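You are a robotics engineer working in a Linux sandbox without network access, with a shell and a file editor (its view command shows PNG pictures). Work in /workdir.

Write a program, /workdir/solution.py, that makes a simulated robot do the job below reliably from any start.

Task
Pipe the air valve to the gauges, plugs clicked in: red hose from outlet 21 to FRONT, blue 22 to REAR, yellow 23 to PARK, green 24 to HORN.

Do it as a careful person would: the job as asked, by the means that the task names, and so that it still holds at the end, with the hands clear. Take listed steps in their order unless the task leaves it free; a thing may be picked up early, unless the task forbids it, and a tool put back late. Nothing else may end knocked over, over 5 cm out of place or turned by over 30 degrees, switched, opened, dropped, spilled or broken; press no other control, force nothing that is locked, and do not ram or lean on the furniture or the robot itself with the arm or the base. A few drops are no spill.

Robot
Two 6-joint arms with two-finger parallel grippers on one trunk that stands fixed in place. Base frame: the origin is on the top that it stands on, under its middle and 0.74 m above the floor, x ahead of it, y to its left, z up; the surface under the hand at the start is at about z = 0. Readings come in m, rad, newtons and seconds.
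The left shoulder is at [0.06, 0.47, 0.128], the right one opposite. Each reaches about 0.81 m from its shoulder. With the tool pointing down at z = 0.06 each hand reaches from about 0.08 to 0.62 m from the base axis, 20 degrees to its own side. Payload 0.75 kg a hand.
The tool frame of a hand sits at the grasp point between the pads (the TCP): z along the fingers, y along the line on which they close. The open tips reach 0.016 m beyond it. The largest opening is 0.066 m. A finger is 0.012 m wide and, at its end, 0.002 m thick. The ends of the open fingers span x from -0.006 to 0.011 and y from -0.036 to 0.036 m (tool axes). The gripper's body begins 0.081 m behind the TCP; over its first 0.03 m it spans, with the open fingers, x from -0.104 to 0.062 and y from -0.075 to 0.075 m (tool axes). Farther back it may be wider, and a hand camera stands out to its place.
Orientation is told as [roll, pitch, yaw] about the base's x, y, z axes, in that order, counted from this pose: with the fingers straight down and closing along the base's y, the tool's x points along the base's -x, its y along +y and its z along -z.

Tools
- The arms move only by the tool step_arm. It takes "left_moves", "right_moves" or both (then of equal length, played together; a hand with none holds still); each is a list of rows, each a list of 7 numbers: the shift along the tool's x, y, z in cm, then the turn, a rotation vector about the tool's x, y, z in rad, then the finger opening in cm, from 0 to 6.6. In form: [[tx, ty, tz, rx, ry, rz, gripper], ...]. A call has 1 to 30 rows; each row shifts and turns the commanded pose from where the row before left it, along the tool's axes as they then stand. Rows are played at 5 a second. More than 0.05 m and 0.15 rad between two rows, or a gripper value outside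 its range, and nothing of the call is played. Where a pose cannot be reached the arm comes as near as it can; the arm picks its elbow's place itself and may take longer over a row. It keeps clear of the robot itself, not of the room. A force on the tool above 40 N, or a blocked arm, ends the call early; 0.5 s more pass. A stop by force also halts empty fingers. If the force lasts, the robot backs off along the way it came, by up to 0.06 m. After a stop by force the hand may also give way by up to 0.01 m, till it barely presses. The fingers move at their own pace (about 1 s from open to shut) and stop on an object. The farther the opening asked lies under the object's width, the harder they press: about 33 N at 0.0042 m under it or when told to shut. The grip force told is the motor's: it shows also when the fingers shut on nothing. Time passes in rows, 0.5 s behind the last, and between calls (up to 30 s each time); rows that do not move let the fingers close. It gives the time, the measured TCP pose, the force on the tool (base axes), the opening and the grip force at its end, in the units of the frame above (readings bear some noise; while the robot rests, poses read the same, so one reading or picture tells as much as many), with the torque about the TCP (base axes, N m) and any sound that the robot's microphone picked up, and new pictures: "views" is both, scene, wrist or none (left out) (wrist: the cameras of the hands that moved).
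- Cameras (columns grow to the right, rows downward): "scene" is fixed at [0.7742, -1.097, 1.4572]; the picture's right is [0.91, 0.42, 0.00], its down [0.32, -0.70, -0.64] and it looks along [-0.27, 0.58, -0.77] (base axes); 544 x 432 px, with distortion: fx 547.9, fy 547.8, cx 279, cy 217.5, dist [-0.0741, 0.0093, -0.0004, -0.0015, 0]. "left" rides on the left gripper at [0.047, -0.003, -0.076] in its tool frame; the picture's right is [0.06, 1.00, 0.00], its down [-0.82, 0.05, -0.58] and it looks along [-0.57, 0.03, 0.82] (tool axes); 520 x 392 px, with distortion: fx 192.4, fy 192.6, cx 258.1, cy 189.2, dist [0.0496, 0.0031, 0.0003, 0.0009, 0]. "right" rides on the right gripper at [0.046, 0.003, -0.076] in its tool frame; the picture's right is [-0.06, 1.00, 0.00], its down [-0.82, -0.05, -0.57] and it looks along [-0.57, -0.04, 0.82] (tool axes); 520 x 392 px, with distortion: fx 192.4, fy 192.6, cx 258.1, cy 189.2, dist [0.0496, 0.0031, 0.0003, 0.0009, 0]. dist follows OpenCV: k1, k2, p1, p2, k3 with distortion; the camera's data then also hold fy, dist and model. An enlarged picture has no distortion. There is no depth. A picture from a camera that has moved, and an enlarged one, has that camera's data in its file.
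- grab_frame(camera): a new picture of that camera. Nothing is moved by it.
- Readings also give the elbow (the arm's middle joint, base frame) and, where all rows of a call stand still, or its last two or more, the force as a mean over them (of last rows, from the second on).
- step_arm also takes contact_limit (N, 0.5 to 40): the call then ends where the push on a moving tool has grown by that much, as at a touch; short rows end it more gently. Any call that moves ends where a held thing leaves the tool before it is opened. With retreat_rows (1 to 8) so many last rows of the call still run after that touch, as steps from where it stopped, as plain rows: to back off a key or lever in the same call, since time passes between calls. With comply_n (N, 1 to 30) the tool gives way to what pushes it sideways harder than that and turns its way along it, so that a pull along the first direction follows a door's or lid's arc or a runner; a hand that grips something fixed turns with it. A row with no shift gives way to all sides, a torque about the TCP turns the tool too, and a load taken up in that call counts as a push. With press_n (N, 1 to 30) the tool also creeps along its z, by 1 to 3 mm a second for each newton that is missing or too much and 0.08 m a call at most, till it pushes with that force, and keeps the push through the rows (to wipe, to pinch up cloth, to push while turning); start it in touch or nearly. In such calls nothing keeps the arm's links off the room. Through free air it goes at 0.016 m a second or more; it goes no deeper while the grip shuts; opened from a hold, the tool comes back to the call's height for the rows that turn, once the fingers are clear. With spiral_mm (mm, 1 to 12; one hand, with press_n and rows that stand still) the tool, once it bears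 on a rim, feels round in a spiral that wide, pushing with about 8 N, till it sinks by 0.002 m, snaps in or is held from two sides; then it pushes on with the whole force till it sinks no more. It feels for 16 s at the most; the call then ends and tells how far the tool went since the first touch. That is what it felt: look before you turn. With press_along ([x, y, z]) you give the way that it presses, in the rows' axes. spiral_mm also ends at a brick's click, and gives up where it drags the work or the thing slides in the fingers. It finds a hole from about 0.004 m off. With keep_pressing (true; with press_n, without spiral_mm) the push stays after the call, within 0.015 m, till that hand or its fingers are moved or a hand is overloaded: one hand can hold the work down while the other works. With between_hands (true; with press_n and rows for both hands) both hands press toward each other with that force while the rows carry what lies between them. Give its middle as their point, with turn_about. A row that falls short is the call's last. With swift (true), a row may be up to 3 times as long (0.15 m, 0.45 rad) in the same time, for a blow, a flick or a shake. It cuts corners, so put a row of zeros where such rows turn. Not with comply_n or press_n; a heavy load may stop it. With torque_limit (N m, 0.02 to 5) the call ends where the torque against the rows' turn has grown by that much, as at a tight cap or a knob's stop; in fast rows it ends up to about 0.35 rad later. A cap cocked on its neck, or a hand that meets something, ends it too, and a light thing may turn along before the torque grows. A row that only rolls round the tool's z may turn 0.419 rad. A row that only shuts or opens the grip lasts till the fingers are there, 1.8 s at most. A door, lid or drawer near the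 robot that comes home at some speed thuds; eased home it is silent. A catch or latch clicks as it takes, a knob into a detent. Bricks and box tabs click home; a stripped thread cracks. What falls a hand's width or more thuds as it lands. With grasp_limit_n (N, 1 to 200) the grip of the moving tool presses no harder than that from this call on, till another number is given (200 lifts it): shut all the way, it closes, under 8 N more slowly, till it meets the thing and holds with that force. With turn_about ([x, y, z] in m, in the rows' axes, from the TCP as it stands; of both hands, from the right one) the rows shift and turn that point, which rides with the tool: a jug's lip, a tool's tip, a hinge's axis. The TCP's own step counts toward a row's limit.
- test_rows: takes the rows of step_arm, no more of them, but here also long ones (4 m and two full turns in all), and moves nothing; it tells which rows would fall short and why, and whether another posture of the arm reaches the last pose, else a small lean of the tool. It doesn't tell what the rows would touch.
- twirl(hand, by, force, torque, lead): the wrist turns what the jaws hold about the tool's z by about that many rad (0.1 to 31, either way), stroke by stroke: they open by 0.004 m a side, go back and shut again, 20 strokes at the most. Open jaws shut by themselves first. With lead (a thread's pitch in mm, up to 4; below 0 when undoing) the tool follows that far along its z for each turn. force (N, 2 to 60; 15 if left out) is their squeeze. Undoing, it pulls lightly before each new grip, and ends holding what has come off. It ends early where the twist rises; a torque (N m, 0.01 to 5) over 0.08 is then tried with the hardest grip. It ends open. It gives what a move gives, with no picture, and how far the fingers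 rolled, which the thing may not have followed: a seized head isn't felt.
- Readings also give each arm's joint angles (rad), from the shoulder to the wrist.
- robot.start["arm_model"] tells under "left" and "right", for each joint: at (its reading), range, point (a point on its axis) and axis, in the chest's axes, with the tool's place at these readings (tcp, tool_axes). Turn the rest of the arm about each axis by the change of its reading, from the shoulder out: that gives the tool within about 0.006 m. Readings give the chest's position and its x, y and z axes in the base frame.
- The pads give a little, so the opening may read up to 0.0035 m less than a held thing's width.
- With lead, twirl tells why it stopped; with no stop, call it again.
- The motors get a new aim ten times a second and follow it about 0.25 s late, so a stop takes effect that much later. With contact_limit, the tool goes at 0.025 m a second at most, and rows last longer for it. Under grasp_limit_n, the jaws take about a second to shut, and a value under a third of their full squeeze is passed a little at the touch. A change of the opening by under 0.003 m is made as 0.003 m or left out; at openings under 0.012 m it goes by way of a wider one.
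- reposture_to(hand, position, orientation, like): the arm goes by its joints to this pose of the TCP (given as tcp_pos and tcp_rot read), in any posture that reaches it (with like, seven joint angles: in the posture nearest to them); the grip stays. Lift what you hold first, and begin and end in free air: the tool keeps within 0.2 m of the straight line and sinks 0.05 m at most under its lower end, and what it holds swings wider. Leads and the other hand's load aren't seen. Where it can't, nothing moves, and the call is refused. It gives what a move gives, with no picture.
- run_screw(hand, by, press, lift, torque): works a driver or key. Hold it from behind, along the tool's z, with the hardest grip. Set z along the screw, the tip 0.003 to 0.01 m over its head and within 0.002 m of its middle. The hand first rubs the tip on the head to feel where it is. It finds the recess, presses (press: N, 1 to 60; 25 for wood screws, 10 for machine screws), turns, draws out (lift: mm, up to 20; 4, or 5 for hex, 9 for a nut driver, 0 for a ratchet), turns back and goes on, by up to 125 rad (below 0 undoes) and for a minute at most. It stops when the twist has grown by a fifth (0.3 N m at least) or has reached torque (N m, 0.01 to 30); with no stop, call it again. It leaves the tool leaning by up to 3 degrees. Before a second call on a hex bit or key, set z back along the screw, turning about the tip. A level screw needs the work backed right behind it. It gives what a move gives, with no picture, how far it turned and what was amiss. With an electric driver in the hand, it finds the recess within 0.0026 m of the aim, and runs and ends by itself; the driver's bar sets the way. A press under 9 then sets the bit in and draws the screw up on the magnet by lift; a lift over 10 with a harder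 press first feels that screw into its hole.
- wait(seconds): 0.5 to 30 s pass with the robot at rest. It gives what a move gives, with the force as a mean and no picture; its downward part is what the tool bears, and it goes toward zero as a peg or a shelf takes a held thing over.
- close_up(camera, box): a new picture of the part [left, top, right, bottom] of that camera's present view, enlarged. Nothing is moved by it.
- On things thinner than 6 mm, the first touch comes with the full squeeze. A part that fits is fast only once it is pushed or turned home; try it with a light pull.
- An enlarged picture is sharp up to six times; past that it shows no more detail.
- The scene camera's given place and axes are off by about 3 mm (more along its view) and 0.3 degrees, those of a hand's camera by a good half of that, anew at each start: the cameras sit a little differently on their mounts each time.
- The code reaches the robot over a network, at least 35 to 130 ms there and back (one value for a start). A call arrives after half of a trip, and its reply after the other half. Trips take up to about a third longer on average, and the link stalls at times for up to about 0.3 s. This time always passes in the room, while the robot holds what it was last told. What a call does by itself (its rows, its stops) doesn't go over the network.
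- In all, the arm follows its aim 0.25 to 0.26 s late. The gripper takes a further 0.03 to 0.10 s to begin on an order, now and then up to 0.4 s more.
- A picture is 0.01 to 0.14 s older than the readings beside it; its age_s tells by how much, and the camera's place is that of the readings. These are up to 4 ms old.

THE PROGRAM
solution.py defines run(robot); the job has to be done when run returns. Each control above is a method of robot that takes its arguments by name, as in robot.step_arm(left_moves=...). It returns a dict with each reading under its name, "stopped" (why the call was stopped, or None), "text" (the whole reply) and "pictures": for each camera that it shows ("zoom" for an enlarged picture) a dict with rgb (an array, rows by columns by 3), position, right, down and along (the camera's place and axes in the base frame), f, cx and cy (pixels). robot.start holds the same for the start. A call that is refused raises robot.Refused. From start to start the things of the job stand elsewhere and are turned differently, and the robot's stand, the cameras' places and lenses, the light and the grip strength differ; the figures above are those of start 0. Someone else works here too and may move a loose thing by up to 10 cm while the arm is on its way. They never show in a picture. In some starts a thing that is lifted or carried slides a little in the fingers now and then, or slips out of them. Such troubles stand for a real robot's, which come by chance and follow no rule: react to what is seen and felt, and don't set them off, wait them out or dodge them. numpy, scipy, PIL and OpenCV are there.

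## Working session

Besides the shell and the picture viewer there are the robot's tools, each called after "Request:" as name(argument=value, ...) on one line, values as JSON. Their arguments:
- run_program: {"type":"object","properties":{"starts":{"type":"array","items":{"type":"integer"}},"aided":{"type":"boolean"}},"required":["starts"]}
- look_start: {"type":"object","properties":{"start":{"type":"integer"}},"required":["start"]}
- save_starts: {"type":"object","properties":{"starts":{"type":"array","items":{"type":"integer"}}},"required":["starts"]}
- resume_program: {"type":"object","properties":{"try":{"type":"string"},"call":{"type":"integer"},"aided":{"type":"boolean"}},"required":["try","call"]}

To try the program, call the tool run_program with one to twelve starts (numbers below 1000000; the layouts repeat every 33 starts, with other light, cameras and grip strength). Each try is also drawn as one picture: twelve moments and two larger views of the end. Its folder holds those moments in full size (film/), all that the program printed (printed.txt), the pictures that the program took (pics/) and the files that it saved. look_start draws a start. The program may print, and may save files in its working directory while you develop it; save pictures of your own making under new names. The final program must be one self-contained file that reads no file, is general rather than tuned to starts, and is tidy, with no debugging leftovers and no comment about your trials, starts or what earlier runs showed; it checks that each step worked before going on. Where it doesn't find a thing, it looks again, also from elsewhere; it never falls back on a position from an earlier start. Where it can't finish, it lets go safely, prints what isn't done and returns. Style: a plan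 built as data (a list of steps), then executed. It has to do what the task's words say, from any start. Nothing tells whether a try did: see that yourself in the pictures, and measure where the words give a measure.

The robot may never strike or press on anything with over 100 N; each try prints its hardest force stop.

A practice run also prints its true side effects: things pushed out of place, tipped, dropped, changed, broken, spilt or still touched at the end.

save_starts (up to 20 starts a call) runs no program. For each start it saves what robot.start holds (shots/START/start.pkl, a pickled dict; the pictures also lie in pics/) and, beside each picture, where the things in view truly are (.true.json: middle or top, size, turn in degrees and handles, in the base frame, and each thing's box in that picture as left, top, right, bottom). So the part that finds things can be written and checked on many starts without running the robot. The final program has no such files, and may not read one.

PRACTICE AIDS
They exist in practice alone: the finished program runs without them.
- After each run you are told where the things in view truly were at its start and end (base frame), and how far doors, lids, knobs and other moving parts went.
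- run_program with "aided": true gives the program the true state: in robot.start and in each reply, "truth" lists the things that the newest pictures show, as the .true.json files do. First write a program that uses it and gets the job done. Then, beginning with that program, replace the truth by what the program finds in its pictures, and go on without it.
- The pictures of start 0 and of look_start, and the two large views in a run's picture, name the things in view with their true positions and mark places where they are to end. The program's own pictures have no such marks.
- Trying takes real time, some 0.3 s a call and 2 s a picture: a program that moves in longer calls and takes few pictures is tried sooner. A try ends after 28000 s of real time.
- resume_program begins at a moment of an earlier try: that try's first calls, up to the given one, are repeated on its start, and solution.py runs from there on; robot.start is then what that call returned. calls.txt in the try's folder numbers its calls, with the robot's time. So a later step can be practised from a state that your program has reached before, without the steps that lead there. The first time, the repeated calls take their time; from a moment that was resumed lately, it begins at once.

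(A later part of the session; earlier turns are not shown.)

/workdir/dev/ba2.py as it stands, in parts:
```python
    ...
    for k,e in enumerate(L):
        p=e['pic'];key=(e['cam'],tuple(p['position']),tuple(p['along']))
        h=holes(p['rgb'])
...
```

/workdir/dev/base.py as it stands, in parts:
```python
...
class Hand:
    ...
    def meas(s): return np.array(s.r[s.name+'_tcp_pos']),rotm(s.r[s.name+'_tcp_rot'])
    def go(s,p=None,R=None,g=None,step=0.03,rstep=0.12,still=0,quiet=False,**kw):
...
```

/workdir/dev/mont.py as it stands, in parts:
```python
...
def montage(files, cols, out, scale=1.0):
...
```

```bash
cd /workdir; cat > dev/vis.py <<'EOF'
import cv2
import numpy as np
from scipy.spatial.transform import Rotation

MM = 0.001
UP = np.array([0.0, 0.0, 1.0])
PORTS = {"21": (0.034, -0.152), "22": (0.034, -0.092), "23": (-0.026, -0.152), "24": (-0.026, -0.092),
         "PARK": (0.024, 0.018), "FRONT": (0.024, 0.073), "HORN": (0.024, 0.128), "REAR": (0.024, 0.183)}
PD = dict(R=12.0, c=0.8, h=7.0, ring=5.3, hole=4.6)


def unit(v):
    return v / np.linalg.norm(v, axis=-1, keepdims=True)


def turn(vector):
    return Rotation.from_rotvec(vector).as_matrix()


def turn_of(matrix):
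    return Rotation.from_matrix(matrix).as_rotvec()


def pose(position=(0, 0, 0), axes=np.eye(3)):
    T = np.eye(4)
    T[:3, :3], T[:3, 3] = axes, position
    return T


def carry(T, points):
    return np.asarray(points, float) @ T[:3, :3].T + T[:3, 3]


inv = np.linalg.inv


def line(a, b, step=1.0 * MM, trim=0.6 * MM):
    length = np.linalg.norm(b - a)
    along = np.linspace(trim, length - trim, max(2, int(length / step)))[:, None]
    return np.hstack([a + along * (b - a) / length, np.tile((b - a) / length, (len(along), 1))])


def circle(radius, z, angles):
    c, s, o = np.cos(angles), np.sin(angles), np.zeros(len(angles))
    return np.column_stack([radius * c, radius * s, o + z, -s, c, o])


def hexagon(radius, z):
    return circle(radius, z, np.arange(6) * np.pi / 3)[:, :3]


def facing(corners, eye):
    middle = (corners + np.roll(corners, -1, 0)) / 2
    return np.sum(unit(middle * [1, 1, 0]) * unit(eye - middle), axis=1)


def flanks(radius, z0, z1, eye):
    view, half = np.arctan2(eye[1], eye[0]), np.arccos(min(1.0, radius / np.hypot(*eye[:2])))
    sides = circle(radius, 0, np.array([view - half, view + half]))[:, :3]
    return [line(s + z0 * UP, s + z1 * UP, trim=0.3 * MM) for s in sides]


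def plug_edges(eye):
    edges = []
    for radius, front, back in ((8.5 * MM, 0, -7 * MM), (8.2 * MM, -7.6 * MM, -26.5 * MM)):
        a, b = hexagon(radius, front), hexagon(radius, back)
        seen = facing(a, eye) > 0.12
        for i in range(6):
            if seen[i] or seen[i - 1]:
                edges.append(line(a[i], b[i], 1.5 * MM))
            if seen[i]:
                edges.append(line(b[i], b[(i + 1) % 6]))
                if front == 0:
                    edges.append(line(a[i], a[(i + 1) % 6]))
    edges += flanks(3.8 * MM, 2.5 * MM, 5.5 * MM, eye) + flanks(3.8 * MM, 8.2 * MM, 12 * MM, eye)
    edges += flanks(4.75 * MM, -34 * MM, -28.5 * MM, eye)
    return np.vstack(edges)


def port_edges(eye):
    R, c, h = PD['R'] * MM, PD['c'] * MM, PD['h'] * MM
    top, rim, foot = hexagon(R - c, 0), hexagon(R, -c), hexagon(R, -h)
    side = facing(rim, eye)
    rise = unit(eye)[2]
    around = np.linspace(0, 2 * np.pi, 24, endpoint=False)
    edges = [circle(PD['ring'] * MM, 0, around), circle(PD['hole'] * MM, 0, around)]
    for i in range(6):
        outline = foot if side[i] > 0 else rim if side[i] + 0.87 * rise > 0 else top
        edges.append(line(outline[i], outline[(i + 1) % 6], 1.5 * MM, 1.0 * MM))
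        if (side[i] > 0) != (side[i - 1] > 0) and rise < 0.8:
            edges.append(line(rim[i], foot[i]))
    return np.vstack(edges)


def ports_model(names, origin=(0, 0)):
    places = [np.array([*np.subtract(PORTS[n], origin), 0]) for n in names]
    return lambda eye: np.vstack([port_edges(eye - p) + [*p, 0, 0, 0] for p in places])


class View:
    def __init__(self, picture):
        self.rgb = picture["rgb"].astype(np.float32)
        self.f, self.centre = picture["f"], np.array([picture["cx"], picture["cy"]])
        axes = np.array([picture["right"], picture["down"], picture["along"]]).T
        self.camera = pose(picture["position"], Rotation.from_matrix(axes).as_matrix())
        self.size = np.array(self.rgb.shape[1::-1])
        r, g, b = cv2.split(cv2.GaussianBlur(self.rgb, (0, 0), 0.8))
        grey = (r + g + b) / 3
        self.gain = 1 / (cv2.GaussianBlur(grey, (0, 0), 12) + 25)
        self.layers = cv2.merge([grey, r - g, (r + g) / 2 - b])

    def pixels(self, points):
        return points[..., :2] / np.maximum(points[..., 2:], 1e-3) * self.f + self.centre

    def inside(self, uv, margin=2):
        return np.all((uv >= margin) & (uv < self.size - 1 - margin), axis=-1)

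    def outline(self, model, T):
        edges = model(inv(T)[:3, 3])
        points = carry(T, edges[:, :3])
        uv = self.pixels(points)
        along = self.pixels(points + 1e-4 * edges[:, 3:] @ T[:3, :3].T) - uv
        keep = self.inside(uv) & (points[:, 2] > 0.02)
        return points[keep], uv[keep], unit(along[keep] + 1e-9) @ [[0, 1], [-1, 0]], len(edges)

    def sample(self, image, uv):
        return cv2.remap(image, uv.astype(np.float32), None, cv2.INTER_LINEAR, borderMode=cv2.BORDER_REPLICATE)

    def edge_offsets(self, uv, normal, reach):
        steps = np.arange(-reach - 1.5, reach + 1.6, 0.5)
        across = uv[:, None] + steps[:, None] * normal[:, None]
        along = (normal @ [[0, 1], [-1, 0]])[:, None]
        profile = sum(self.sample(self.layers, across + k * along) for k in (-1.5, 0, 1.5)) / 3
        slope = np.linalg.norm(profile[:, 2:] - profile[:, :-2], axis=2) * self.sample(self.gain, uv[:, None])
        left, mid, right, steps = slope[:, :-2], slope[:, 1:-1], slope[:, 2:], steps[2:-2]
        merit = np.where((mid >= left) & (mid > right), np.sqrt(mid) * np.exp(-(steps / (reach + 1)) ** 2), 0)
        at = np.arange(len(uv)), merit.argmax(1)
        bend = np.maximum(2 * mid[at] - left[at] - right[at], 1e-6)
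        offset = steps[at[1]] + 0.25 * np.clip((right[at] - left[at]) / bend, -1, 1)
        return offset, np.where(merit[at] > 0, np.clip(mid[at] / 0.04 - 0.25, 0, 1), 0)

    def refine(self, model, T, slack, pivot=(0, 0, 0), reaches=(6, 5, 4, 3, 2, 2, 1.5, 1.5), axes=None):
        """slack: expected error of T's rotation (rad) about the model's axes."""
        axes = T[:3, :3] if axes is None else axes
        for reach in reaches:
            points, uv, normal, _ = self.outline(model, T)
            if len(uv) < 20:
                return T, 0.0
            offset, strength = self.edge_offsets(uv, normal, reach)
            centre = carry(T, pivot)
            push = np.column_stack([normal, -np.sum(normal * points[:, :2], 1) / points[:, 2]])
            push *= self.f / points[:, 2:]
            J = np.hstack([push, np.cross(points - centre, push) @ axes])
            drift = np.r_[0, 0, 0, turn_of(axes.T @ T[:3, :3])]
            prior = np.r_[np.full(3, 1 / 0.02), 1 / np.broadcast_to(slack, 3)] ** 2
            step = np.zeros(6)
            for scale in (reach, reach / 2, reach / 3):
                w = strength / (1 + ((offset - J @ step) / scale) ** 2) ** 2
                step = np.linalg.solve(J.T @ (J * w[:, None]) / 4 + np.diag(prior), J.T @ (w * offset) / 4 - prior * drift)
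            T = pose(centre + step[:3], turn(axes @ step[3:])) @ pose(-centre) @ T
        _, uv, normal, total = self.outline(model, T)
        if len(uv) < 20:
            return T, 0.0
        offset, strength = self.edge_offsets(uv, normal, 2)
        return T, float(np.sum(strength * np.exp(-(offset / 1.2) ** 2)) / total)

    def direction_field(self, blur):
        gx, gy = (cv2.Sobel(self.layers, cv2.CV_32F, *d, scale=1 / 8) * self.gain[..., None] for d in ((1, 0), (0, 1)))
        xx, yy, xy = (gx * gx).sum(2), (gy * gy).sum(2), (gx * gy).sum(2)
        field = cv2.merge([xx - yy, 2 * xy]) / (xx + yy + 0.03 ** 2)[..., None]
        return cv2.GaussianBlur(field, (0, 0), blur)

    def locate(self, model, guesses, reach, slack, pivot=(0, 0, 0), keep=4):
        """Best fit of the model within `reach` (m, across the view) of one of the guesses."""
        field, found = self.direction_field(1.5), []
        for T in guesses:
            centre = carry(T, pivot)
            _, uv, normal, total = self.outline(model, T)
            if len(uv) < 20:
                continue
            span = int(np.clip(reach * self.f / centre[2], 2, 200))
            padded = cv2.copyMakeBorder(field, span, span, span, span, cv2.BORDER_CONSTANT, value=0)
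            xy = np.rint(uv).astype(int)
            low, high = xy.min(0), xy.max(0) + 1
            template = np.zeros((*(high - low)[::-1], 2), np.float32)
            np.add.at(template, tuple((xy - low).T[::-1]), np.c_[normal[:, 0] ** 2 - normal[:, 1] ** 2, 2 * normal.prod(1)])
            score = cv2.matchTemplate(padded[low[1]:high[1] + 2 * span, low[0]:high[0] + 2 * span], template, cv2.TM_CCORR)
            _, best, _, at = cv2.minMaxLoc(score)
            shift = (np.array(at) - span) * centre[2] / self.f
            found.append((best / total, pose([*shift, 0]) @ T))
        found.sort(key=lambda item: -item[0])
        fits = [self.refine(model, T, slack, pivot) for _, T in found[:keep]]
        return max(fits, key=lambda fit: fit[1], default=(guesses[0], 0.0))


def at_depths(T, scales, pivot=(0, 0, 0)):
    return [pose(carry(T, pivot) * (s - 1)) @ T for s in scales]
EOF
cat > dev/draw.py <<'EOF'
from vis import *
def draw(v,model,T,im=None,k=2,col=(0,255,0),text=None):
    if im is None: im=cv2.resize(np.ascontiguousarray(v.rgb[...,::-1]).astype(np.uint8),None,fx=k,fy=k,interpolation=cv2.INTER_CUBIC)
    _,uv,n,_=v.outline(model,T)
    if len(uv):
        o,s=v.edge_offsets(uv,n,2)
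        for p,oo,ss in zip(uv,o,s):
            c=col if ss>0.3 and abs(oo)<1 else (255,0,255)
            cv2.circle(im,tuple(int(round(x*16)) for x in (p+0.5)*k-0.5),int(16*0.6*k),c,-1,cv2.LINE_AA,4)
    if text: cv2.putText(im,text,(3,18),0,0.6,(0,255,255),2)
    return im
EOF
cat > dev/t1.py <<'EOF'
import sys,json,pickle,time; sys.path.insert(0,'/workdir/dev')
from draw import *; from mont import montage
import vis
np.set_printoptions(precision=2,suppress=True,linewidth=160)
from scipy.optimize import least_squares
fits=[];ims=[]
for run,s in (('004_start7',7),('004_start5',5)):
    L=pickle.load(open(f'runs/{run}/log.pkl','rb'))
    rig=[x for x in json.load(open(f'shots/{s}/pics/000_scene.true.json'))['things'] if x['name'].endswith('rig')][0]
    W=pose([*rig['centre'][:2],0.059],turn([0,0,np.radians(rig['yaw']-90)]))
    for k in (6,8,10,12,14,16,20,22,24,26,28,30):
        v=View(L[k]['pic']);T=inv(v.camera)@W
        names=list(PORTS)[:4] if k<17 else list(PORTS)[4:]
        o=np.mean([PORTS[n] for n in names],0);m=ports_model(names,o);T=T@pose([*o,0])
        G=[g@pose(axes=turn([0,0,a])) for g in at_depths(T,(0.96,1,1.04)) for a in np.radians([-4,-2,0,2,4])]
        t=time.time();T2,q=v.locate(m,G,0.025,0.06)
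        print(s,k,round(q,2),np.degrees(turn_of(T[:3,:3].T@T2[:3,:3])),(inv(T2)[:3,3]-inv(T)[:3,3])*1000,round(time.time()-t,2))
        ims.append(draw(v,m,T2,k=1,text=f'{s} {k} {q:.2f}'));fits.append((v,m,T2,q))
montage(ims[:12],4,'view/a.png')
fits=[f for f in fits if f[3]>0.45]
for it in range(3):
    out=[]
    for v,m,T,q in fits:
        T,q=v.refine(m,T,0.06,reaches=(2,1.5,1.5));out.append((v,m,T,q))
    fits=out
    for key in ('ring','hole','R','h','c'):
        v0=PD[key];sc=[];ds=np.arange(-0.6,0.61,0.1)*(3 if key=='h' else 1)
        for d in ds:
            PD[key]=v0+d;sc.append(np.mean([v.refine(m,T,0.06,reaches=())[1] for v,m,T,q in fits]))
        PD[key]=round(v0+ds[np.argmax(sc)],2)
    print(PD,max(sc))
EOF
python3 dev/t1.py
```

```text
7 6 0.45 [-0.11  0.31  4.19] [-0.53  5.96  0.03] 0.26
7 8 0.46 [-1.04  1.2   3.54] [-3.67  7.58 -2.  ] 0.29
7 10 0.47 [ 0.22 -0.63  3.75] [-4.52 -2.04  1.04] 0.27
7 12 0.49 [ 0.52 -1.77  3.54] [-6.21 -3.87 -0.96] 0.29
7 14 0.46 [ 2.01 -0.52  3.68] [-4.63 -4.99  1.01] 0.33
7 16 0.48 [0.41 0.32 3.44] [-3.14  2.16 -2.46] 0.3
7 20 0.43 [ 1.89  0.99 -2.8 ] [-13.04   2.44  -0.29] 0.27
7 22 0.36 [ 1.33  1.16 -3.61] [-12.24   4.34  -7.43] 0.28
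7 24 0.36 [-0.69 -1.01 -2.72] [-0.69 -5.02 20.9 ] 0.27
7 26 0.39 [ 0.37 -2.51  0.56] [ 24.59   2.81 -12.81] 0.25
7 28 0.38 [ 0.21 -0.99 -0.87] [ 11.97 -10.9   23.77] 0.34
7 30 0.41 [ 1.69  0.2  -2.04] [-10.02  -0.21   5.81] 0.27
5 6 0.51 [-1.25 -0.05 -1.95] [-0.21 -0.97  2.2 ] 0.27
5 8 0.5 [-0.71 -0.41 -2.21] [-0.94 -2.41  2.17] 0.3
5 10 0.55 [-1.57  1.14 -1.47] [ 4.22 -0.37  2.6 ] 0.28
5 12 0.52 [-0.89  1.71 -0.77] [ 6.98 -1.3   1.69] 0.27
5 14 0.49 [-2.02  1.62 -0.64] [3.53 0.74 4.15] 0.35
5 16 0.52 [-1.36 -0.11 -2.12] [1.69 1.51 1.36] 0.3
5 20 0.4 [1.58 0.52 0.06] [-3.63 -5.05  0.38] 0.24
5 22 0.35 [0.92 2.09 0.09] [-9.12 -6.59 -3.55] 0.26
5 24 0.47 [ 0.21  0.67 -0.52] [-2.47 -1.98 10.83] 0.24
5 26 0.57 [-0.24  0.03 -0.95] [ 3.21  7.33 13.11] 0.23
5 28 0.53 [ 1.39 -3.14 -0.33] [ 9.98 -2.37 -0.5 ] 0.32
5 30 0.36 [-0.43 -0.69  0.7 ] [ -0.89 -10.75   3.55] 0.27
{'R': np.float64(11.4), 'c': np.float64(0.5), 'h': np.float64(6.4), 'ring': np.float64(4.7), 'hole': np.float64(4.3)} 0.5451235536740899
{'R': np.float64(10.8), 'c': np.float64(0.5), 'h': np.float64(6.4), 'ring': np.float64(4.3), 'hole': np.float64(4.3)} 0.6051844832820052
{'R': np.float64(10.4), 'c': np.float64(0.5), 'h': np.float64(6.4), 'ring': np.float64(4.2), 'hole': np.float64(4.2)} 0.6832202184508269
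```

View /workdir/view/a.png

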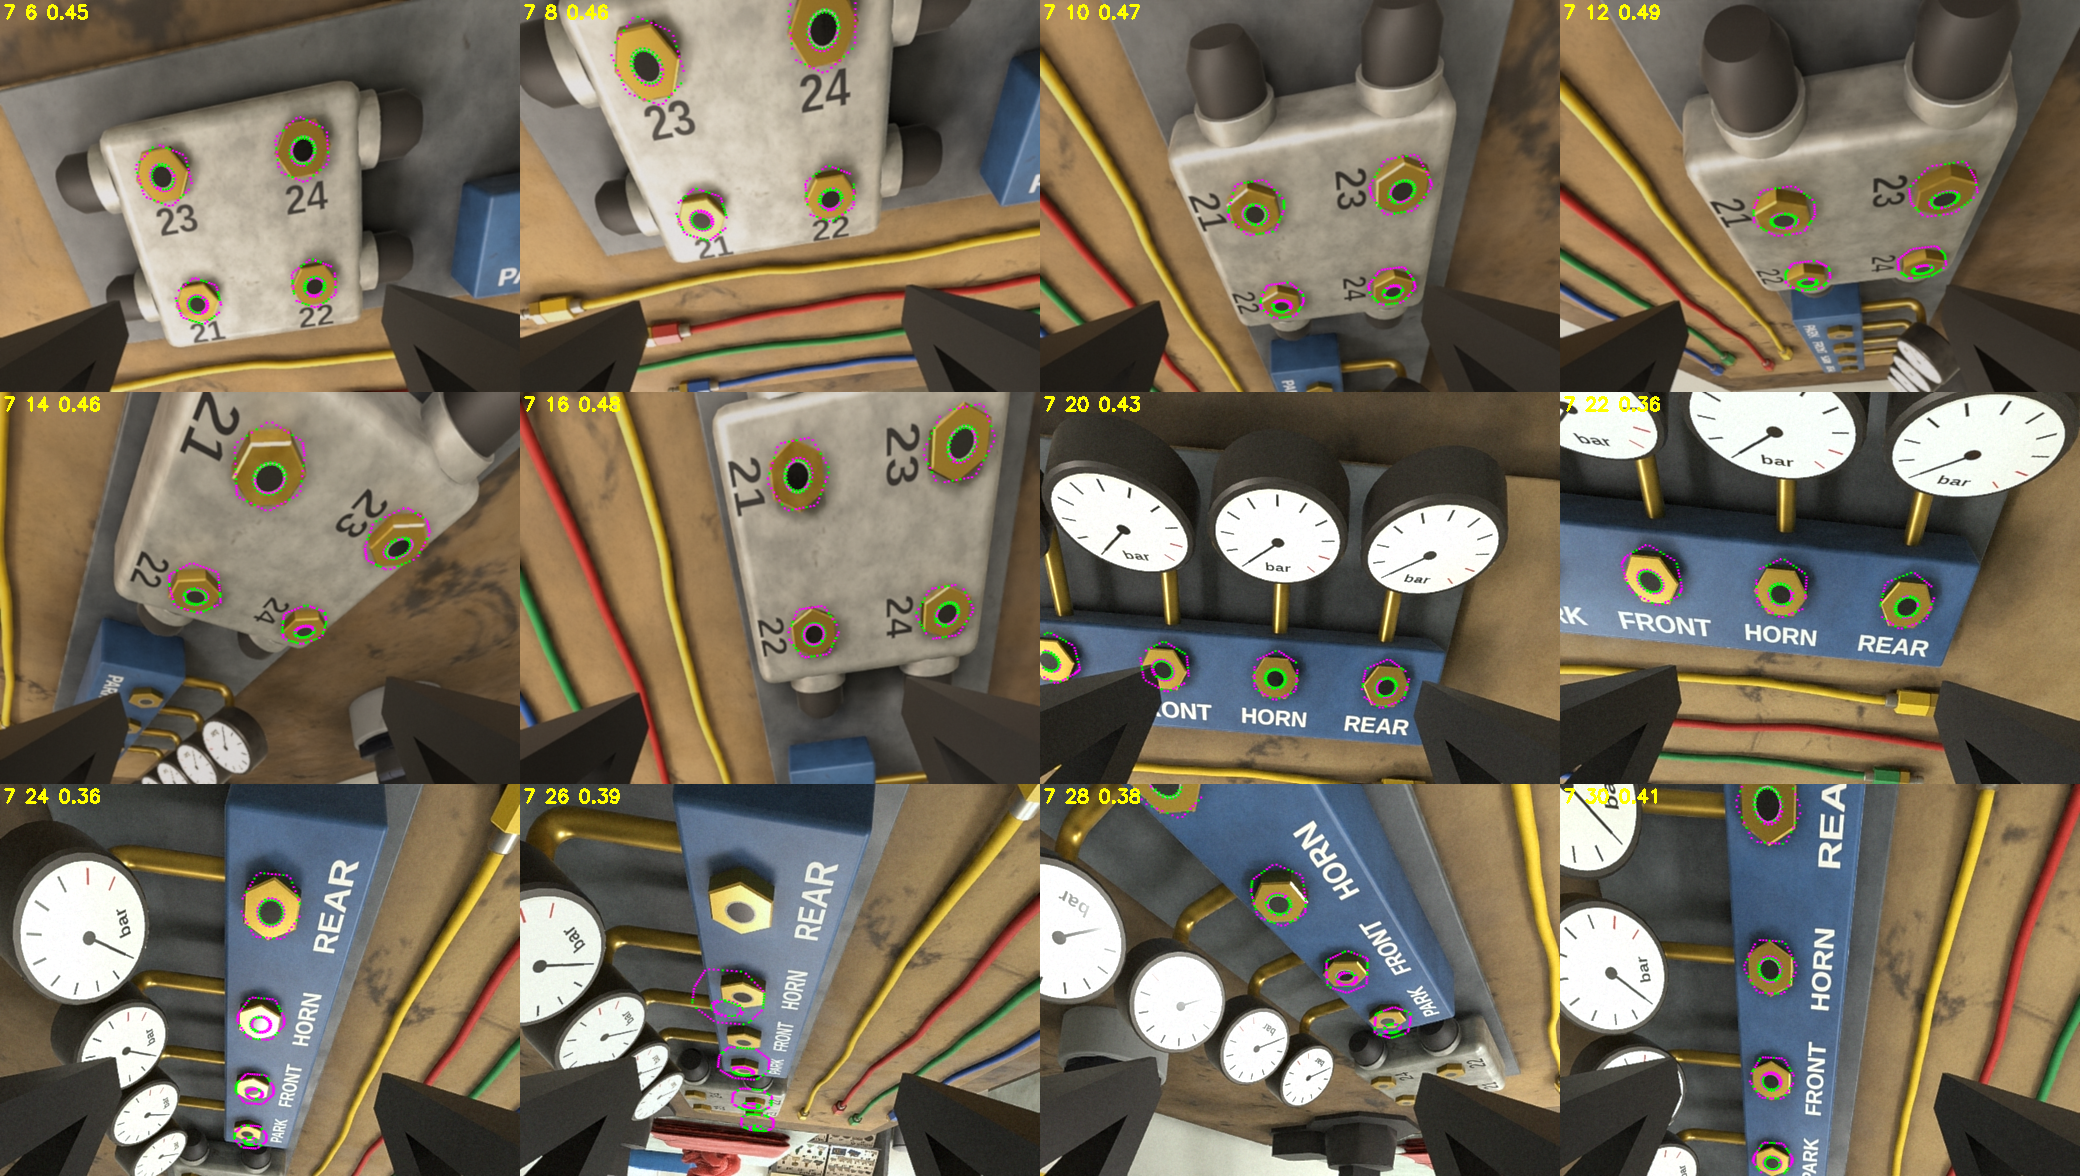

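```bash
cd /workdir; sed -i 's/^PD = .*/PD = dict(R=10.4, c=0.7, h=6.0, ring=4.8, hole=4.1)/' dev/vis.py; python3 - <<'EOF'
s=open('dev/t1.py').read()
s=s[:s.index('fits=[f for')]+'''
acc=[]
g=np.arange(-14,14,0.05);X,Y=np.meshgrid(g,g)
for v,m,T,q in fits:
    if q<0.6: continue
    for px,py in ((.03,.03),(-.03,.03),(.03,-.03),(-.03,-.03)):
        if abs(m(np.ones(3))[:,0]).max()<0.03: continue
        uv=v.pixels(carry(T,np.dstack([X*MM+px,Y*MM+py,0*X])))
        if v.inside(uv).all(): acc.append((v.f/carry(T,[px,py,0])[2],v.sample(v.rgb,uv)))
acc.sort(key=lambda a:-a[0]);A=np.mean([a[1] for a in acc[:12]],0)
r=np.hypot(X,Y)
for a in np.arange(3.4,5.8,0.2): print(round(a,1),A[abs(r-a)<0.05].mean(0))
hx=np.max([X*np.cos(t)+Y*np.sin(t) for t in np.radians(np.arange(30,390,60))],0)
for a in np.arange(7.4,10,0.2): print(round(a,1),A[abs(hx-a)<0.05].mean(0))
'''
open('dev/t1.py','w').write(s)
EOF
python3 dev/t1.py
```

```text
7 6 0.54 [-0.33  0.98  4.01] [-2.09  5.15 -2.21] 0.26
7 8 0.52 [-1.76  0.74  3.37] [-1.75  5.19 -2.21] 0.29
7 10 0.57 [ 0.03 -0.29  4.11] [-6.38 -0.46 -1.61] 0.25
7 12 0.61 [ 0.47 -1.8   3.41] [-5.98 -1.39 -2.46] 0.25
7 14 0.55 [ 2.02 -0.83  3.61] [-5.   -3.43 -1.27] 0.3
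7 16 0.57 [-0.85  0.45  3.9 ] [-4.09 -2.25 -3.22] 0.27
7 20 0.45 [ 2.27 -0.92 -2.6 ] [-6.8   4.07  1.43] 0.26
7 22 0.39 [ 1.85 -0.09 -3.51] [-8.56  6.35 -6.32] 0.27
7 24 0.43 [-0.6  -0.12 -3.65] [-4.64 -3.54 23.05] 0.26
7 26 0.38 [ 0.43 -1.34  4.24] [ 31.5   -8.56 -17.12] 0.23
7 28 0.33 [ 0.75  0.   -1.93] [ 7.05 -7.83 23.76] 0.31
7 30 0.56 [ 2.91 -0.18 -2.24] [-9.12  3.77  2.3 ] 0.28
5 6 0.58 [-1.21 -0.47 -1.86] [ 1.61 -0.59  1.56] 0.25
5 8 0.53 [-0.74 -0.25 -2.2 ] [-0.56 -2.54  0.57] 0.3
5 10 0.61 [-1.59  1.29 -1.31] [3.44 0.85 1.23] 0.27
5 12 0.64 [-0.85  2.37 -0.12] [ 3.85 -1.15  1.81] 0.27
5 14 0.58 [-2.39  1.51 -0.67] [2.3  1.53 1.44] 0.32
5 16 0.57 [-1.77 -0.94 -2.09] [ 4.09  0.62 -0.98] 0.27
5 20 0.41 [ 1.9  -0.31  0.11] [-0.69 -3.81  0.7 ] 0.25
5 22 0.38 [ 1.44 -0.52  0.22] [-0.98 -4.62 -0.31] 0.26
5 24 0.45 [-0.49 -0.24 -0.38] [-0.03  8.04 21.81] 0.23
5 26 0.66 [ 1.45  0.19 -0.98] [ 2.72 -2.94  0.99] 0.25
5 28 0.59 [ 1.78  0.74 -0.49] [ 0.22 -1.91  3.25] 0.32
5 30 0.41 [ 2.22 -0.04  0.28] [-3.75 -1.82 -1.68] 0.24
3.4 [61.09 59.39 52.39]
3.6 [62.65 60.59 53.1 ]
3.8 [67.81 65.23 56.86]
4.0 [79.75 76.42 66.65]
4.2 [99.82 95.43 83.46]
4.4 [123.47 117.56 102.42]
4.6 [141.78 133.79 114.16]
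4.8 [149.01 138.49 113.28]
5.0 [146.05 132.75 101.21]
5.2 [139.4  123.33  85.24]
5.4 [134.85 116.33  72.16]
5.6 [133.41 112.91  63.56]
7.4 [135.28 110.86  50.08]
7.6 [135.13 111.04  50.94]
7.8 [134.92 111.24  52.09]
8.0 [134.7  111.57  53.62]
8.2 [134.72 112.25  55.7 ]
8.4 [135.07 113.39  58.48]
8.6 [135.67 114.89  61.8 ]
8.8 [136.51 116.71  65.54]
9.0 [137.24 118.48  69.35]
9.2 [137.62 119.91  72.86]
9.4 [137.72 121.04  76.07]
9.6 [137.55 121.88  79.01]
9.8 [137.19 122.49  81.58]
```

```bash
cd /workdir; python3 - <<'EOF'
s=open('dev/t1.py').read()
s=s[:s.index('acc=[]')]+'''
ims=[]
for i in (0,4,5,12,14,16):
    v,m,T,q=fits[i];im=draw(v,m,T,k=4)
    for px,py in ((.03,-.03),(-.03,-.03),(.03,.03)):
        u=(v.pixels(carry(T,[px,py,0]))*4).astype(int);ims.append(cv2.getRectSubPix(im,(330,330),tuple(map(float,u))))
montage(ims,6,'view/a.png')
'''
open('dev/t1.py','w').write(s.replace("print(s,k","(s,k"))
EOF
python3 dev/t1.py
```

```text
(no output)
```

View /workdir/view/a.png

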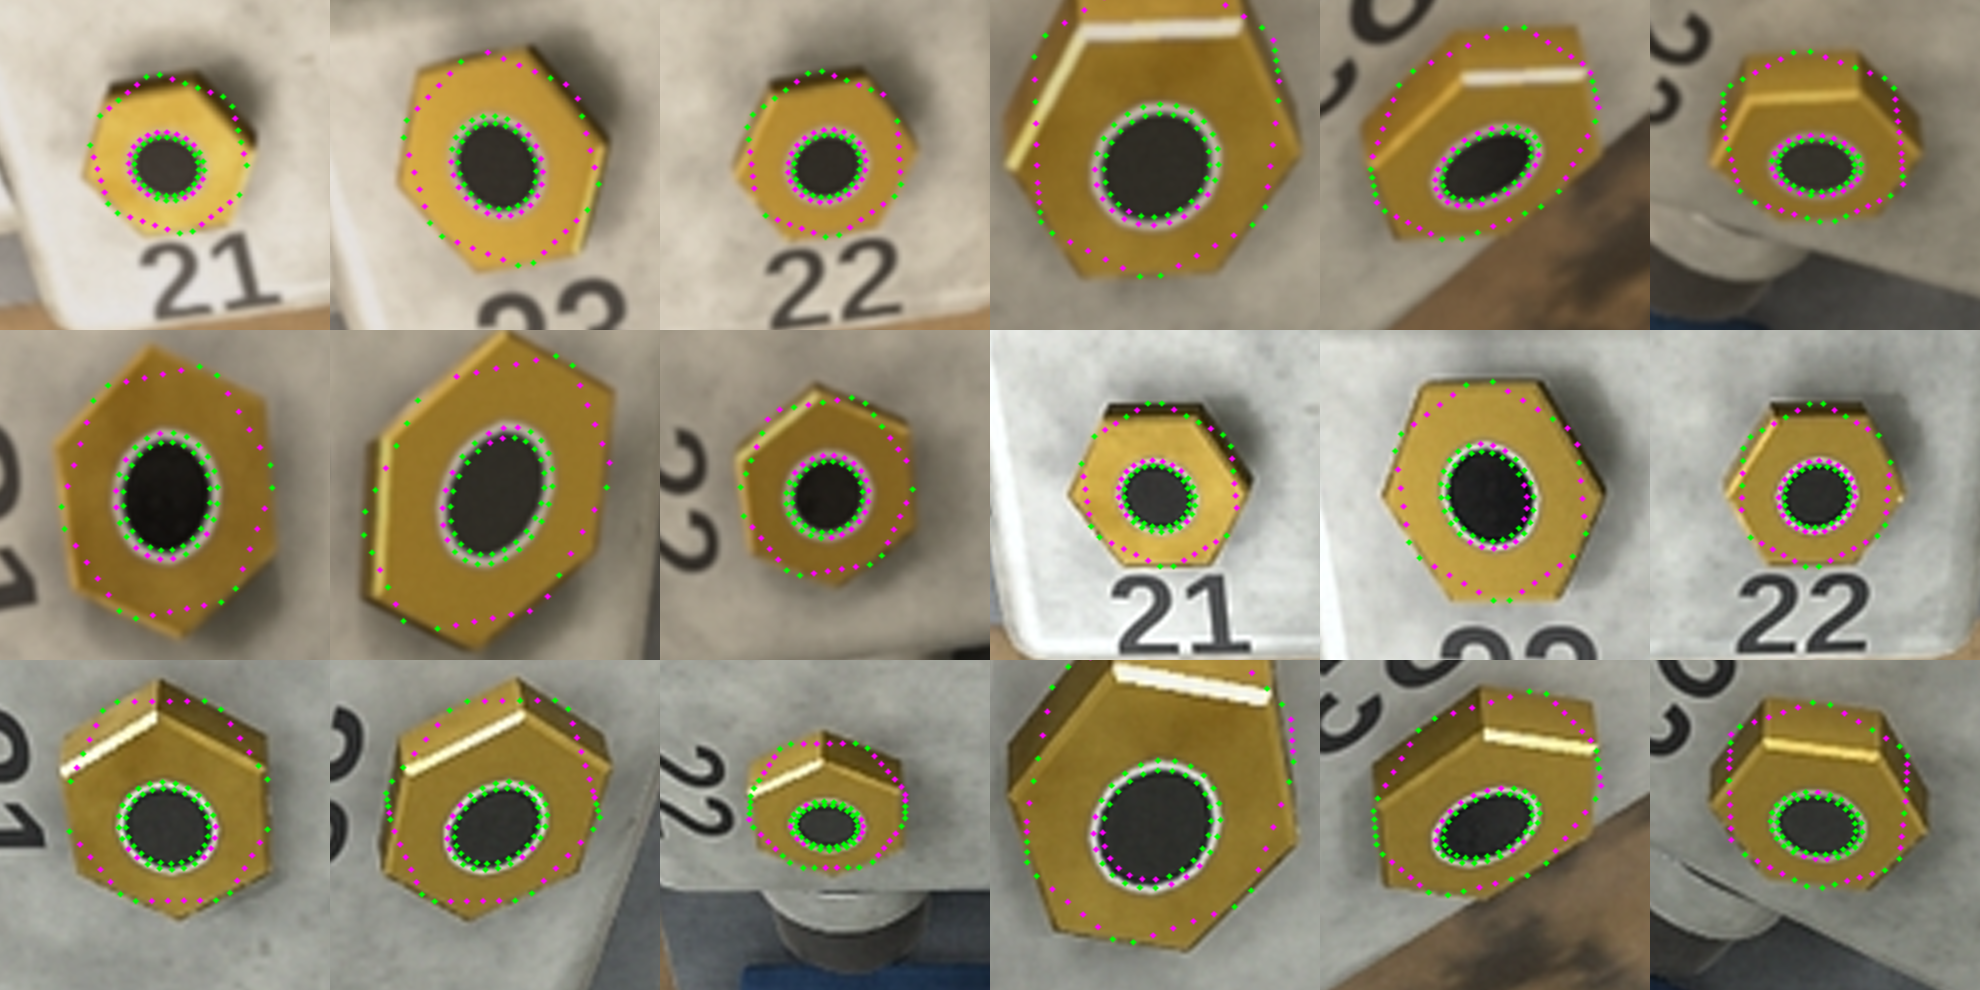

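```bash
cd /workdir; python3 - <<'EOF'
s=open('dev/vis.py').read()
s=s.replace('''def hexagon(radius, z):
    return circle(radius, z, np.arange(6) * np.pi / 3)[:, :3]''','''def hexagon(radius, z, phase=0.0):
    return circle(radius, z, phase + np.arange(6) * np.pi / 3)[:, :3]''')
s=s.replace("def port_edges(eye):","def port_edges(eye, phase):").replace("hexagon(R - c, 0), hexagon(R, -c), hexagon(R, -h)","hexagon(R - c, 0, phase), hexagon(R, -c, phase), hexagon(R, -h, phase)")
s=s.replace("[port_edges(eye - p) + [*p, 0, 0, 0] for p in places]","[port_edges(eye - p, np.pi / 6 if n.isdigit() else 0) + [*p, 0, 0, 0] for n, p in zip(names, places)]")
s=s.replace("PD = dict(R=10.4, c=0.7, h=6.0, ring=4.8, hole=4.1)","PD = dict(R=11.4, c=0.7, h=6.0, ring=5.0, hole=4.2)")
s=s.replace('''            shift = (np.array(at) - span) * centre[2] / self.f
            found.append((best / total, pose([*shift, 0]) @ T))''','''            shift = np.array([*(np.array(at) - span), 0]) * centre[2] / self.f
            found.append((best / total, pose(axes=turn(np.cross(unit(centre), unit(centre + shift)))) @ T))''')
s=s.replace("fits = [self.refine(model, T, slack, pivot) for _, T in found[:keep]]","fits = [self.refine(model, T, slack, pivot) for _, T in found[:keep]]")
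open('dev/vis.py','w').write(s)
s=open('dev/t1.py').read()
s=s[:s.index('ims=[]\nfor i in')].replace("(s,k,round","print(s,k,round")+'''
ims=[]
for i in (0,4,16,6,7,8,21,22,23):
    v,m,T,q=fits[i];im=draw(v,m,T,k=4)
    for px,py in (((.03,-.03),(-.03,-.03)) if i%12<6 else ((0,0.0275),(0,0.0825 if i!=22 else -0.0275))):
        u=(v.pixels(carry(T,[px,py,0]))*4).astype(int);ims.append(cv2.getRectSubPix(im,(330,330),tuple(map(float,u))))
montage(ims,6,'view/a.png')
fits=[f for f in fits if f[3]>0.6]
for it in range(3):
    fits=[(v,m,*v.refine(m,T,0.06,reaches=(2,1.5,1.5))) for v,m,T,q in fits]
    for key in ('ring','hole','R','h','c'):
        v0=PD[key];sc=[];ds=np.arange(-0.3,0.31,0.05)*(3 if key=='h' else 1)
        for d in ds:
            PD[key]=v0+d;sc.append(np.mean([v.refine(m,T,0.06,reaches=())[1] for v,m,T,q in fits]))
        PD[key]=float(round(v0+ds[np.argmax(sc)],2))
    print(PD,max(sc))
'''
open('dev/t1.py','w').write(s)
EOF
python3 dev/t1.py
```

```text
7 6 0.83 [-0.47  1.01  3.97] [-2.25  4.64 -1.99] 0.28
7 8 0.82 [-1.73  0.84  3.41] [-2.21  5.35 -2.03] 0.31
7 10 0.84 [ 0.02 -0.54  3.92] [-5.38 -0.67 -1.32] 0.28
7 12 0.81 [ 0.53 -1.74  3.5 ] [-6.24 -1.81 -1.91] 0.27
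7 14 0.88 [ 1.82 -0.9   3.67] [-5.02 -3.93 -1.71] 0.33
7 16 0.89 [-0.43  0.78  4.03] [-5.15 -0.87 -2.37] 0.29
7 20 0.44 [ 2.27 -2.58 -2.81] [-1.5   4.03  3.83] 0.27
7 22 0.38 [ 0.84 -3.63 -3.71] [1.13 3.42 0.22] 0.29
7 24 0.52 [ 3.61  0.27 -3.65] [-5.79  1.3   4.83] 0.26
7 26 0.6 [ 4.84 -0.51 -4.51] [ 8.05 -1.46  4.99] 0.24
7 28 0.49 [ 5.27 -2.52 -3.94] [5.04 0.85 5.45] 0.33
7 30 0.57 [ 2.82 -1.82 -2.26] [-3.62  3.73  1.92] 0.29
5 6 0.83 [-2.12 -0.34 -2.06] [ 1.1  -3.91  1.79] 0.26
5 8 0.79 [-1.03 -0.75 -2.31] [ 0.51 -3.47  2.18] 0.31
5 10 0.91 [-1.76  1.39 -1.24] [3.04 0.08 1.25] 0.28
5 12 0.89 [-0.8  2.4 -0.1] [ 3.94 -1.71  2.45] 0.27
5 14 0.91 [-2.55  1.64 -0.52] [2.17 0.48 1.96] 0.33
5 16 0.89 [-2.23 -0.74 -2.11] [ 3.54 -1.13 -0.68] 0.31
5 20 0.43 [2.36 0.05 0.25] [-1.88 -2.13  0.31] 0.26
5 22 0.39 [ 2.08 -0.95  0.57] [-0.21 -2.17  0.98] 0.28
5 24 0.54 [ 1.52  0.13 -0.4 ] [-0.44 -2.07  3.47] 0.26
5 26 0.63 [ 1.21  0.09 -0.81] [ 3.57 -0.55  3.02] 0.26
5 28 0.6 [ 2.04 -0.06 -0.61] [ 1.19 -2.19  0.6 ] 0.3
5 30 0.46 [ 2.13 -0.92  0.28] [-0.71 -2.   -1.35] 0.25
{'R': 11.4, 'c': 0.8, 'h': 6.0, 'ring': 5.1, 'hole': 4.2} 0.8194815969947242
{'R': 11.4, 'c': 0.9, 'h': 6.0, 'ring': 5.1, 'hole': 4.2} 0.8218423800168941
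{'R': 11.45, 'c': 1.05, 'h': 6.0, 'ring': 5.15, 'hole': 4.2} 0.8241820800996359
```

View /workdir/view/a.png

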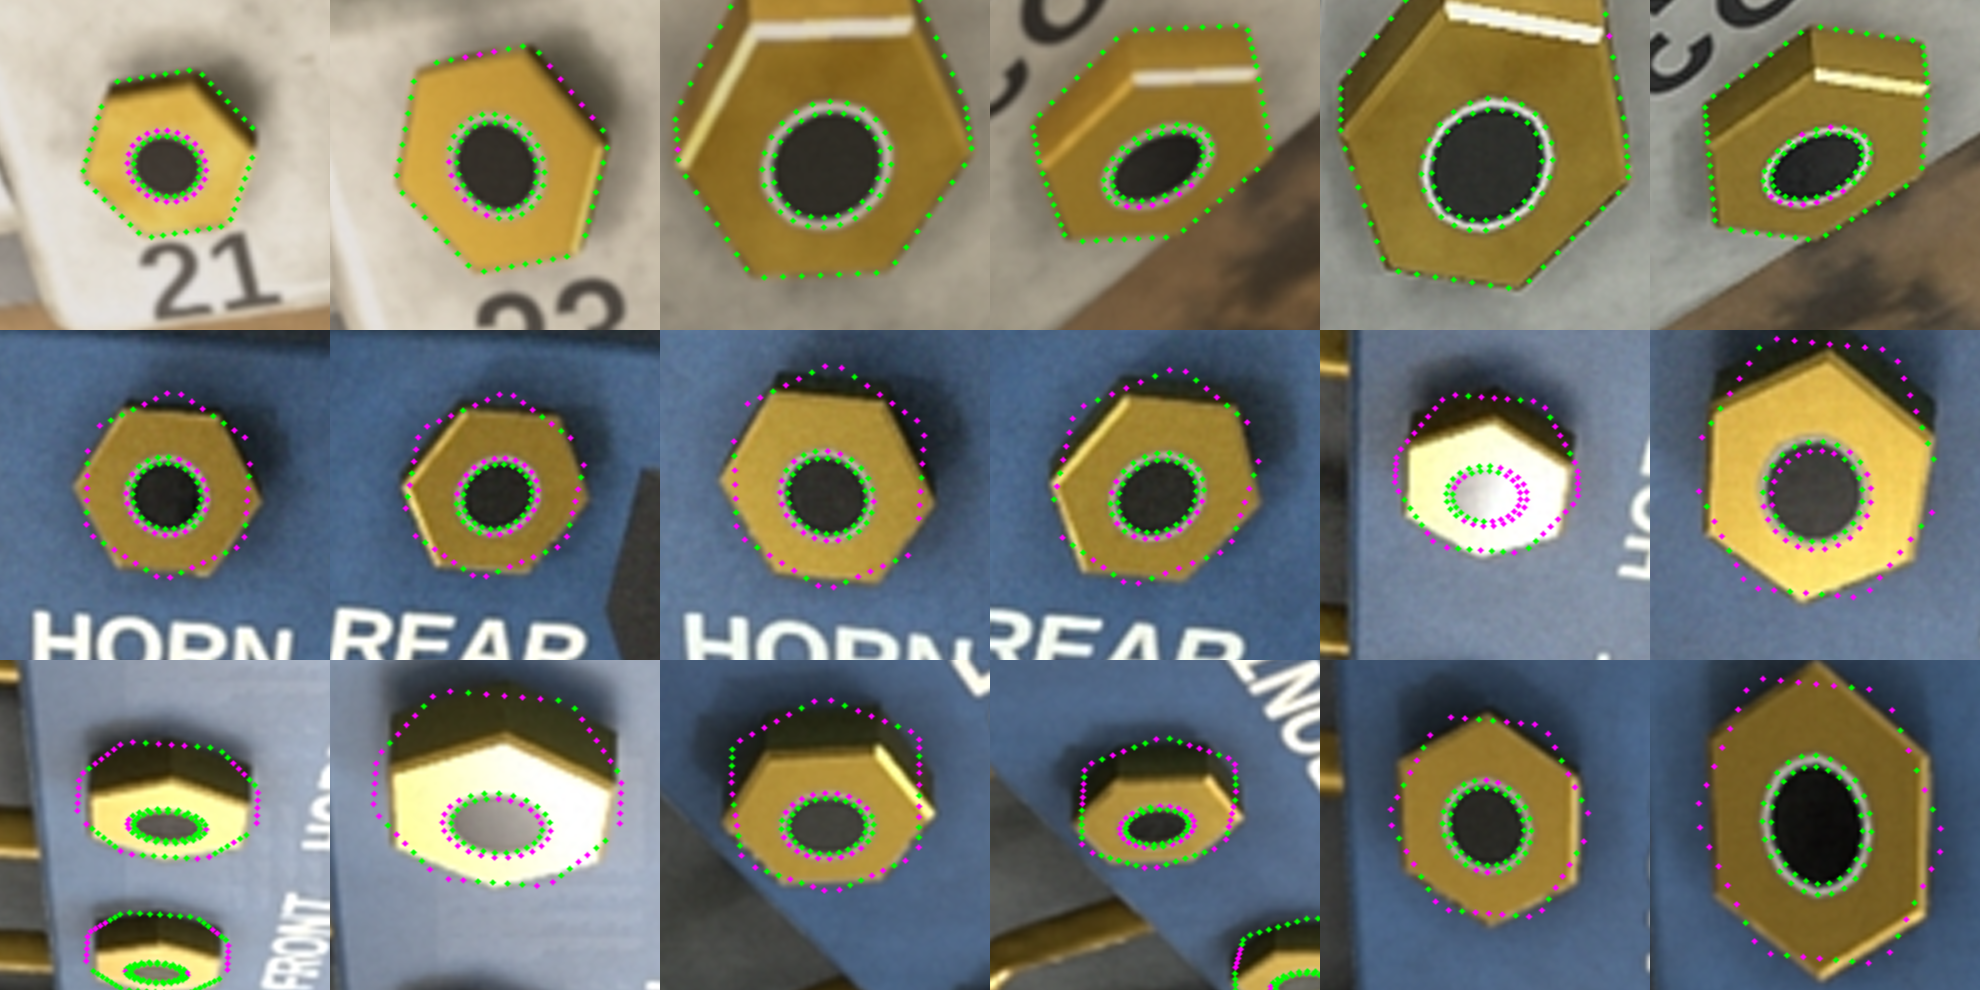

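```bash
cd /workdir; sed -i 's/np.pi \/ 6 if n.isdigit() else 0/np.pi \/ 6/; s/^PD = .*/PD = dict(R=11.45, c=0.8, h=6.0, ring=5.1, hole=4.2)/' dev/vis.py; python3 dev/t1.py | awk '{printf "%s/%s:%s  ", $1,$2,$3}'; echo
cat dev/base.py > solution.py; sed -n '4,/^def tool/p' dev/kin.py | head -n -1 >> solution.py; cat >> solution.py <<'EOF'
def run(robot):
    H=Hand(robot,'right');p0=H.p.copy()+[0,0,0.02];R=H.R.copy()
    H.go(p0,quiet=True);D=[]
    def rec(tag):
        m,M=H.meas();D.append((tag,H.p.copy(),H.R.copy(),m,M,H.r['right_joint angles'],H.r['right_wrist_force']))
    for ax in (2,0,1):
        for d in [2,4,6,8,10,12,10,8,6,4,2,0,-2,-4,-6,-8,-10,-12,-10,-8,-6,-4,-2,0]:
            H.go(p0+np.eye(3)[ax]*d/1000,g=0,quiet=True);rec(f'{ax} {d}')
    for k in range(3):
        H.go(still=5,quiet=True);rec('wait')
    pickle.dump(D,open('fr.pkl','wb'))
EOF
```

```text
7/6:0.85  7/8:0.83  7/10:0.85  7/12:0.81  7/14:0.91  7/16:0.92  7/20:0.64  7/22:0.6  7/24:0.77  7/26:0.83  7/28:0.71  7/30:0.75  5/6:0.87  5/8:0.82  5/10:0.92  5/12:0.9  5/14:0.93  5/16:0.93  5/20:0.63  5/22:0.58  5/24:0.75  5/26:0.8  5/28:0.85  5/30:0.66  {'R':/11.4,:'c':  {'R':/11.4,:'c':  {'R':/11.4,:'c':  
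```

Request:
resume_program(try="runs/006_start8", call=27)

```text
start 8: the program ran to its end; ended at 87 s after 76 calls; force stops 0; side effects: none; picture: runs/007_start8/film.png
truly, at the start (base frame, m): red air hose middle [0.378, -0.034, 0.016]; red hose plug middle [0.383, -0.287, 0.019], turned -88.0 degrees; red hose plug middle [0.375, 0.22, 0.019], turned -87.0 degrees; blue air hose middle [0.458, -0.033, 0.016]; blue hose plug middle [0.463, -0.286, 0.019], turned -88.0 degrees; blue hose plug middle [0.455, 0.221, 0.019], turned -88.0 degrees; yellow air hose middle [0.339, -0.098, 0.016]; yellow hose plug middle [0.344, -0.352, 0.019], turned -88.0 degrees; yellow hose plug middle [0.336, 0.155, 0.019], turned -88.0 degrees; green air hose middle [0.419, -0.097, 0.016]; green hose plug middle [0.424, -0.351, 0.019], turned -88.0 degrees; green hose plug middle [0.416, 0.156, 0.019], turned -88.0 degrees; air valve test rig middle [0.233, -0.068, 0.058], turned 91.0 degrees; air valve job board middle [0.321, -0.067, 0.006], turned 91.0 degrees
truly, at the end (base frame, m): red air hose middle [0.299, -0.039, 0.04]; red hose plug middle [0.239, -0.277, 0.034], turned 79.0 degrees; red hose plug middle [0.341, 0.208, 0.019], turned -86.0 degrees; blue air hose middle [0.458, -0.033, 0.016]; blue hose plug middle [0.463, -0.286, 0.019], turned -88.0 degrees; blue hose plug middle [0.455, 0.221, 0.019], turned -88.0 degrees; yellow air hose middle [0.334, -0.098, 0.016]; yellow hose plug middle [0.33, -0.351, 0.019], turned -93.0 degrees; yellow hose plug middle [0.325, 0.156, 0.019], turned -87.0 degrees; green air hose middle [0.419, -0.097, 0.016]; green hose plug middle [0.424, -0.351, 0.019], turned -89.0 degrees; green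 hose plug middle [0.416, 0.156, 0.019], turned -88.0 degrees; air valve test rig middle [0.233, -0.068, 0.058], turned 91.0 degrees; air valve job board middle [0.321, -0.067, 0.006], turned 91.0 degrees
```

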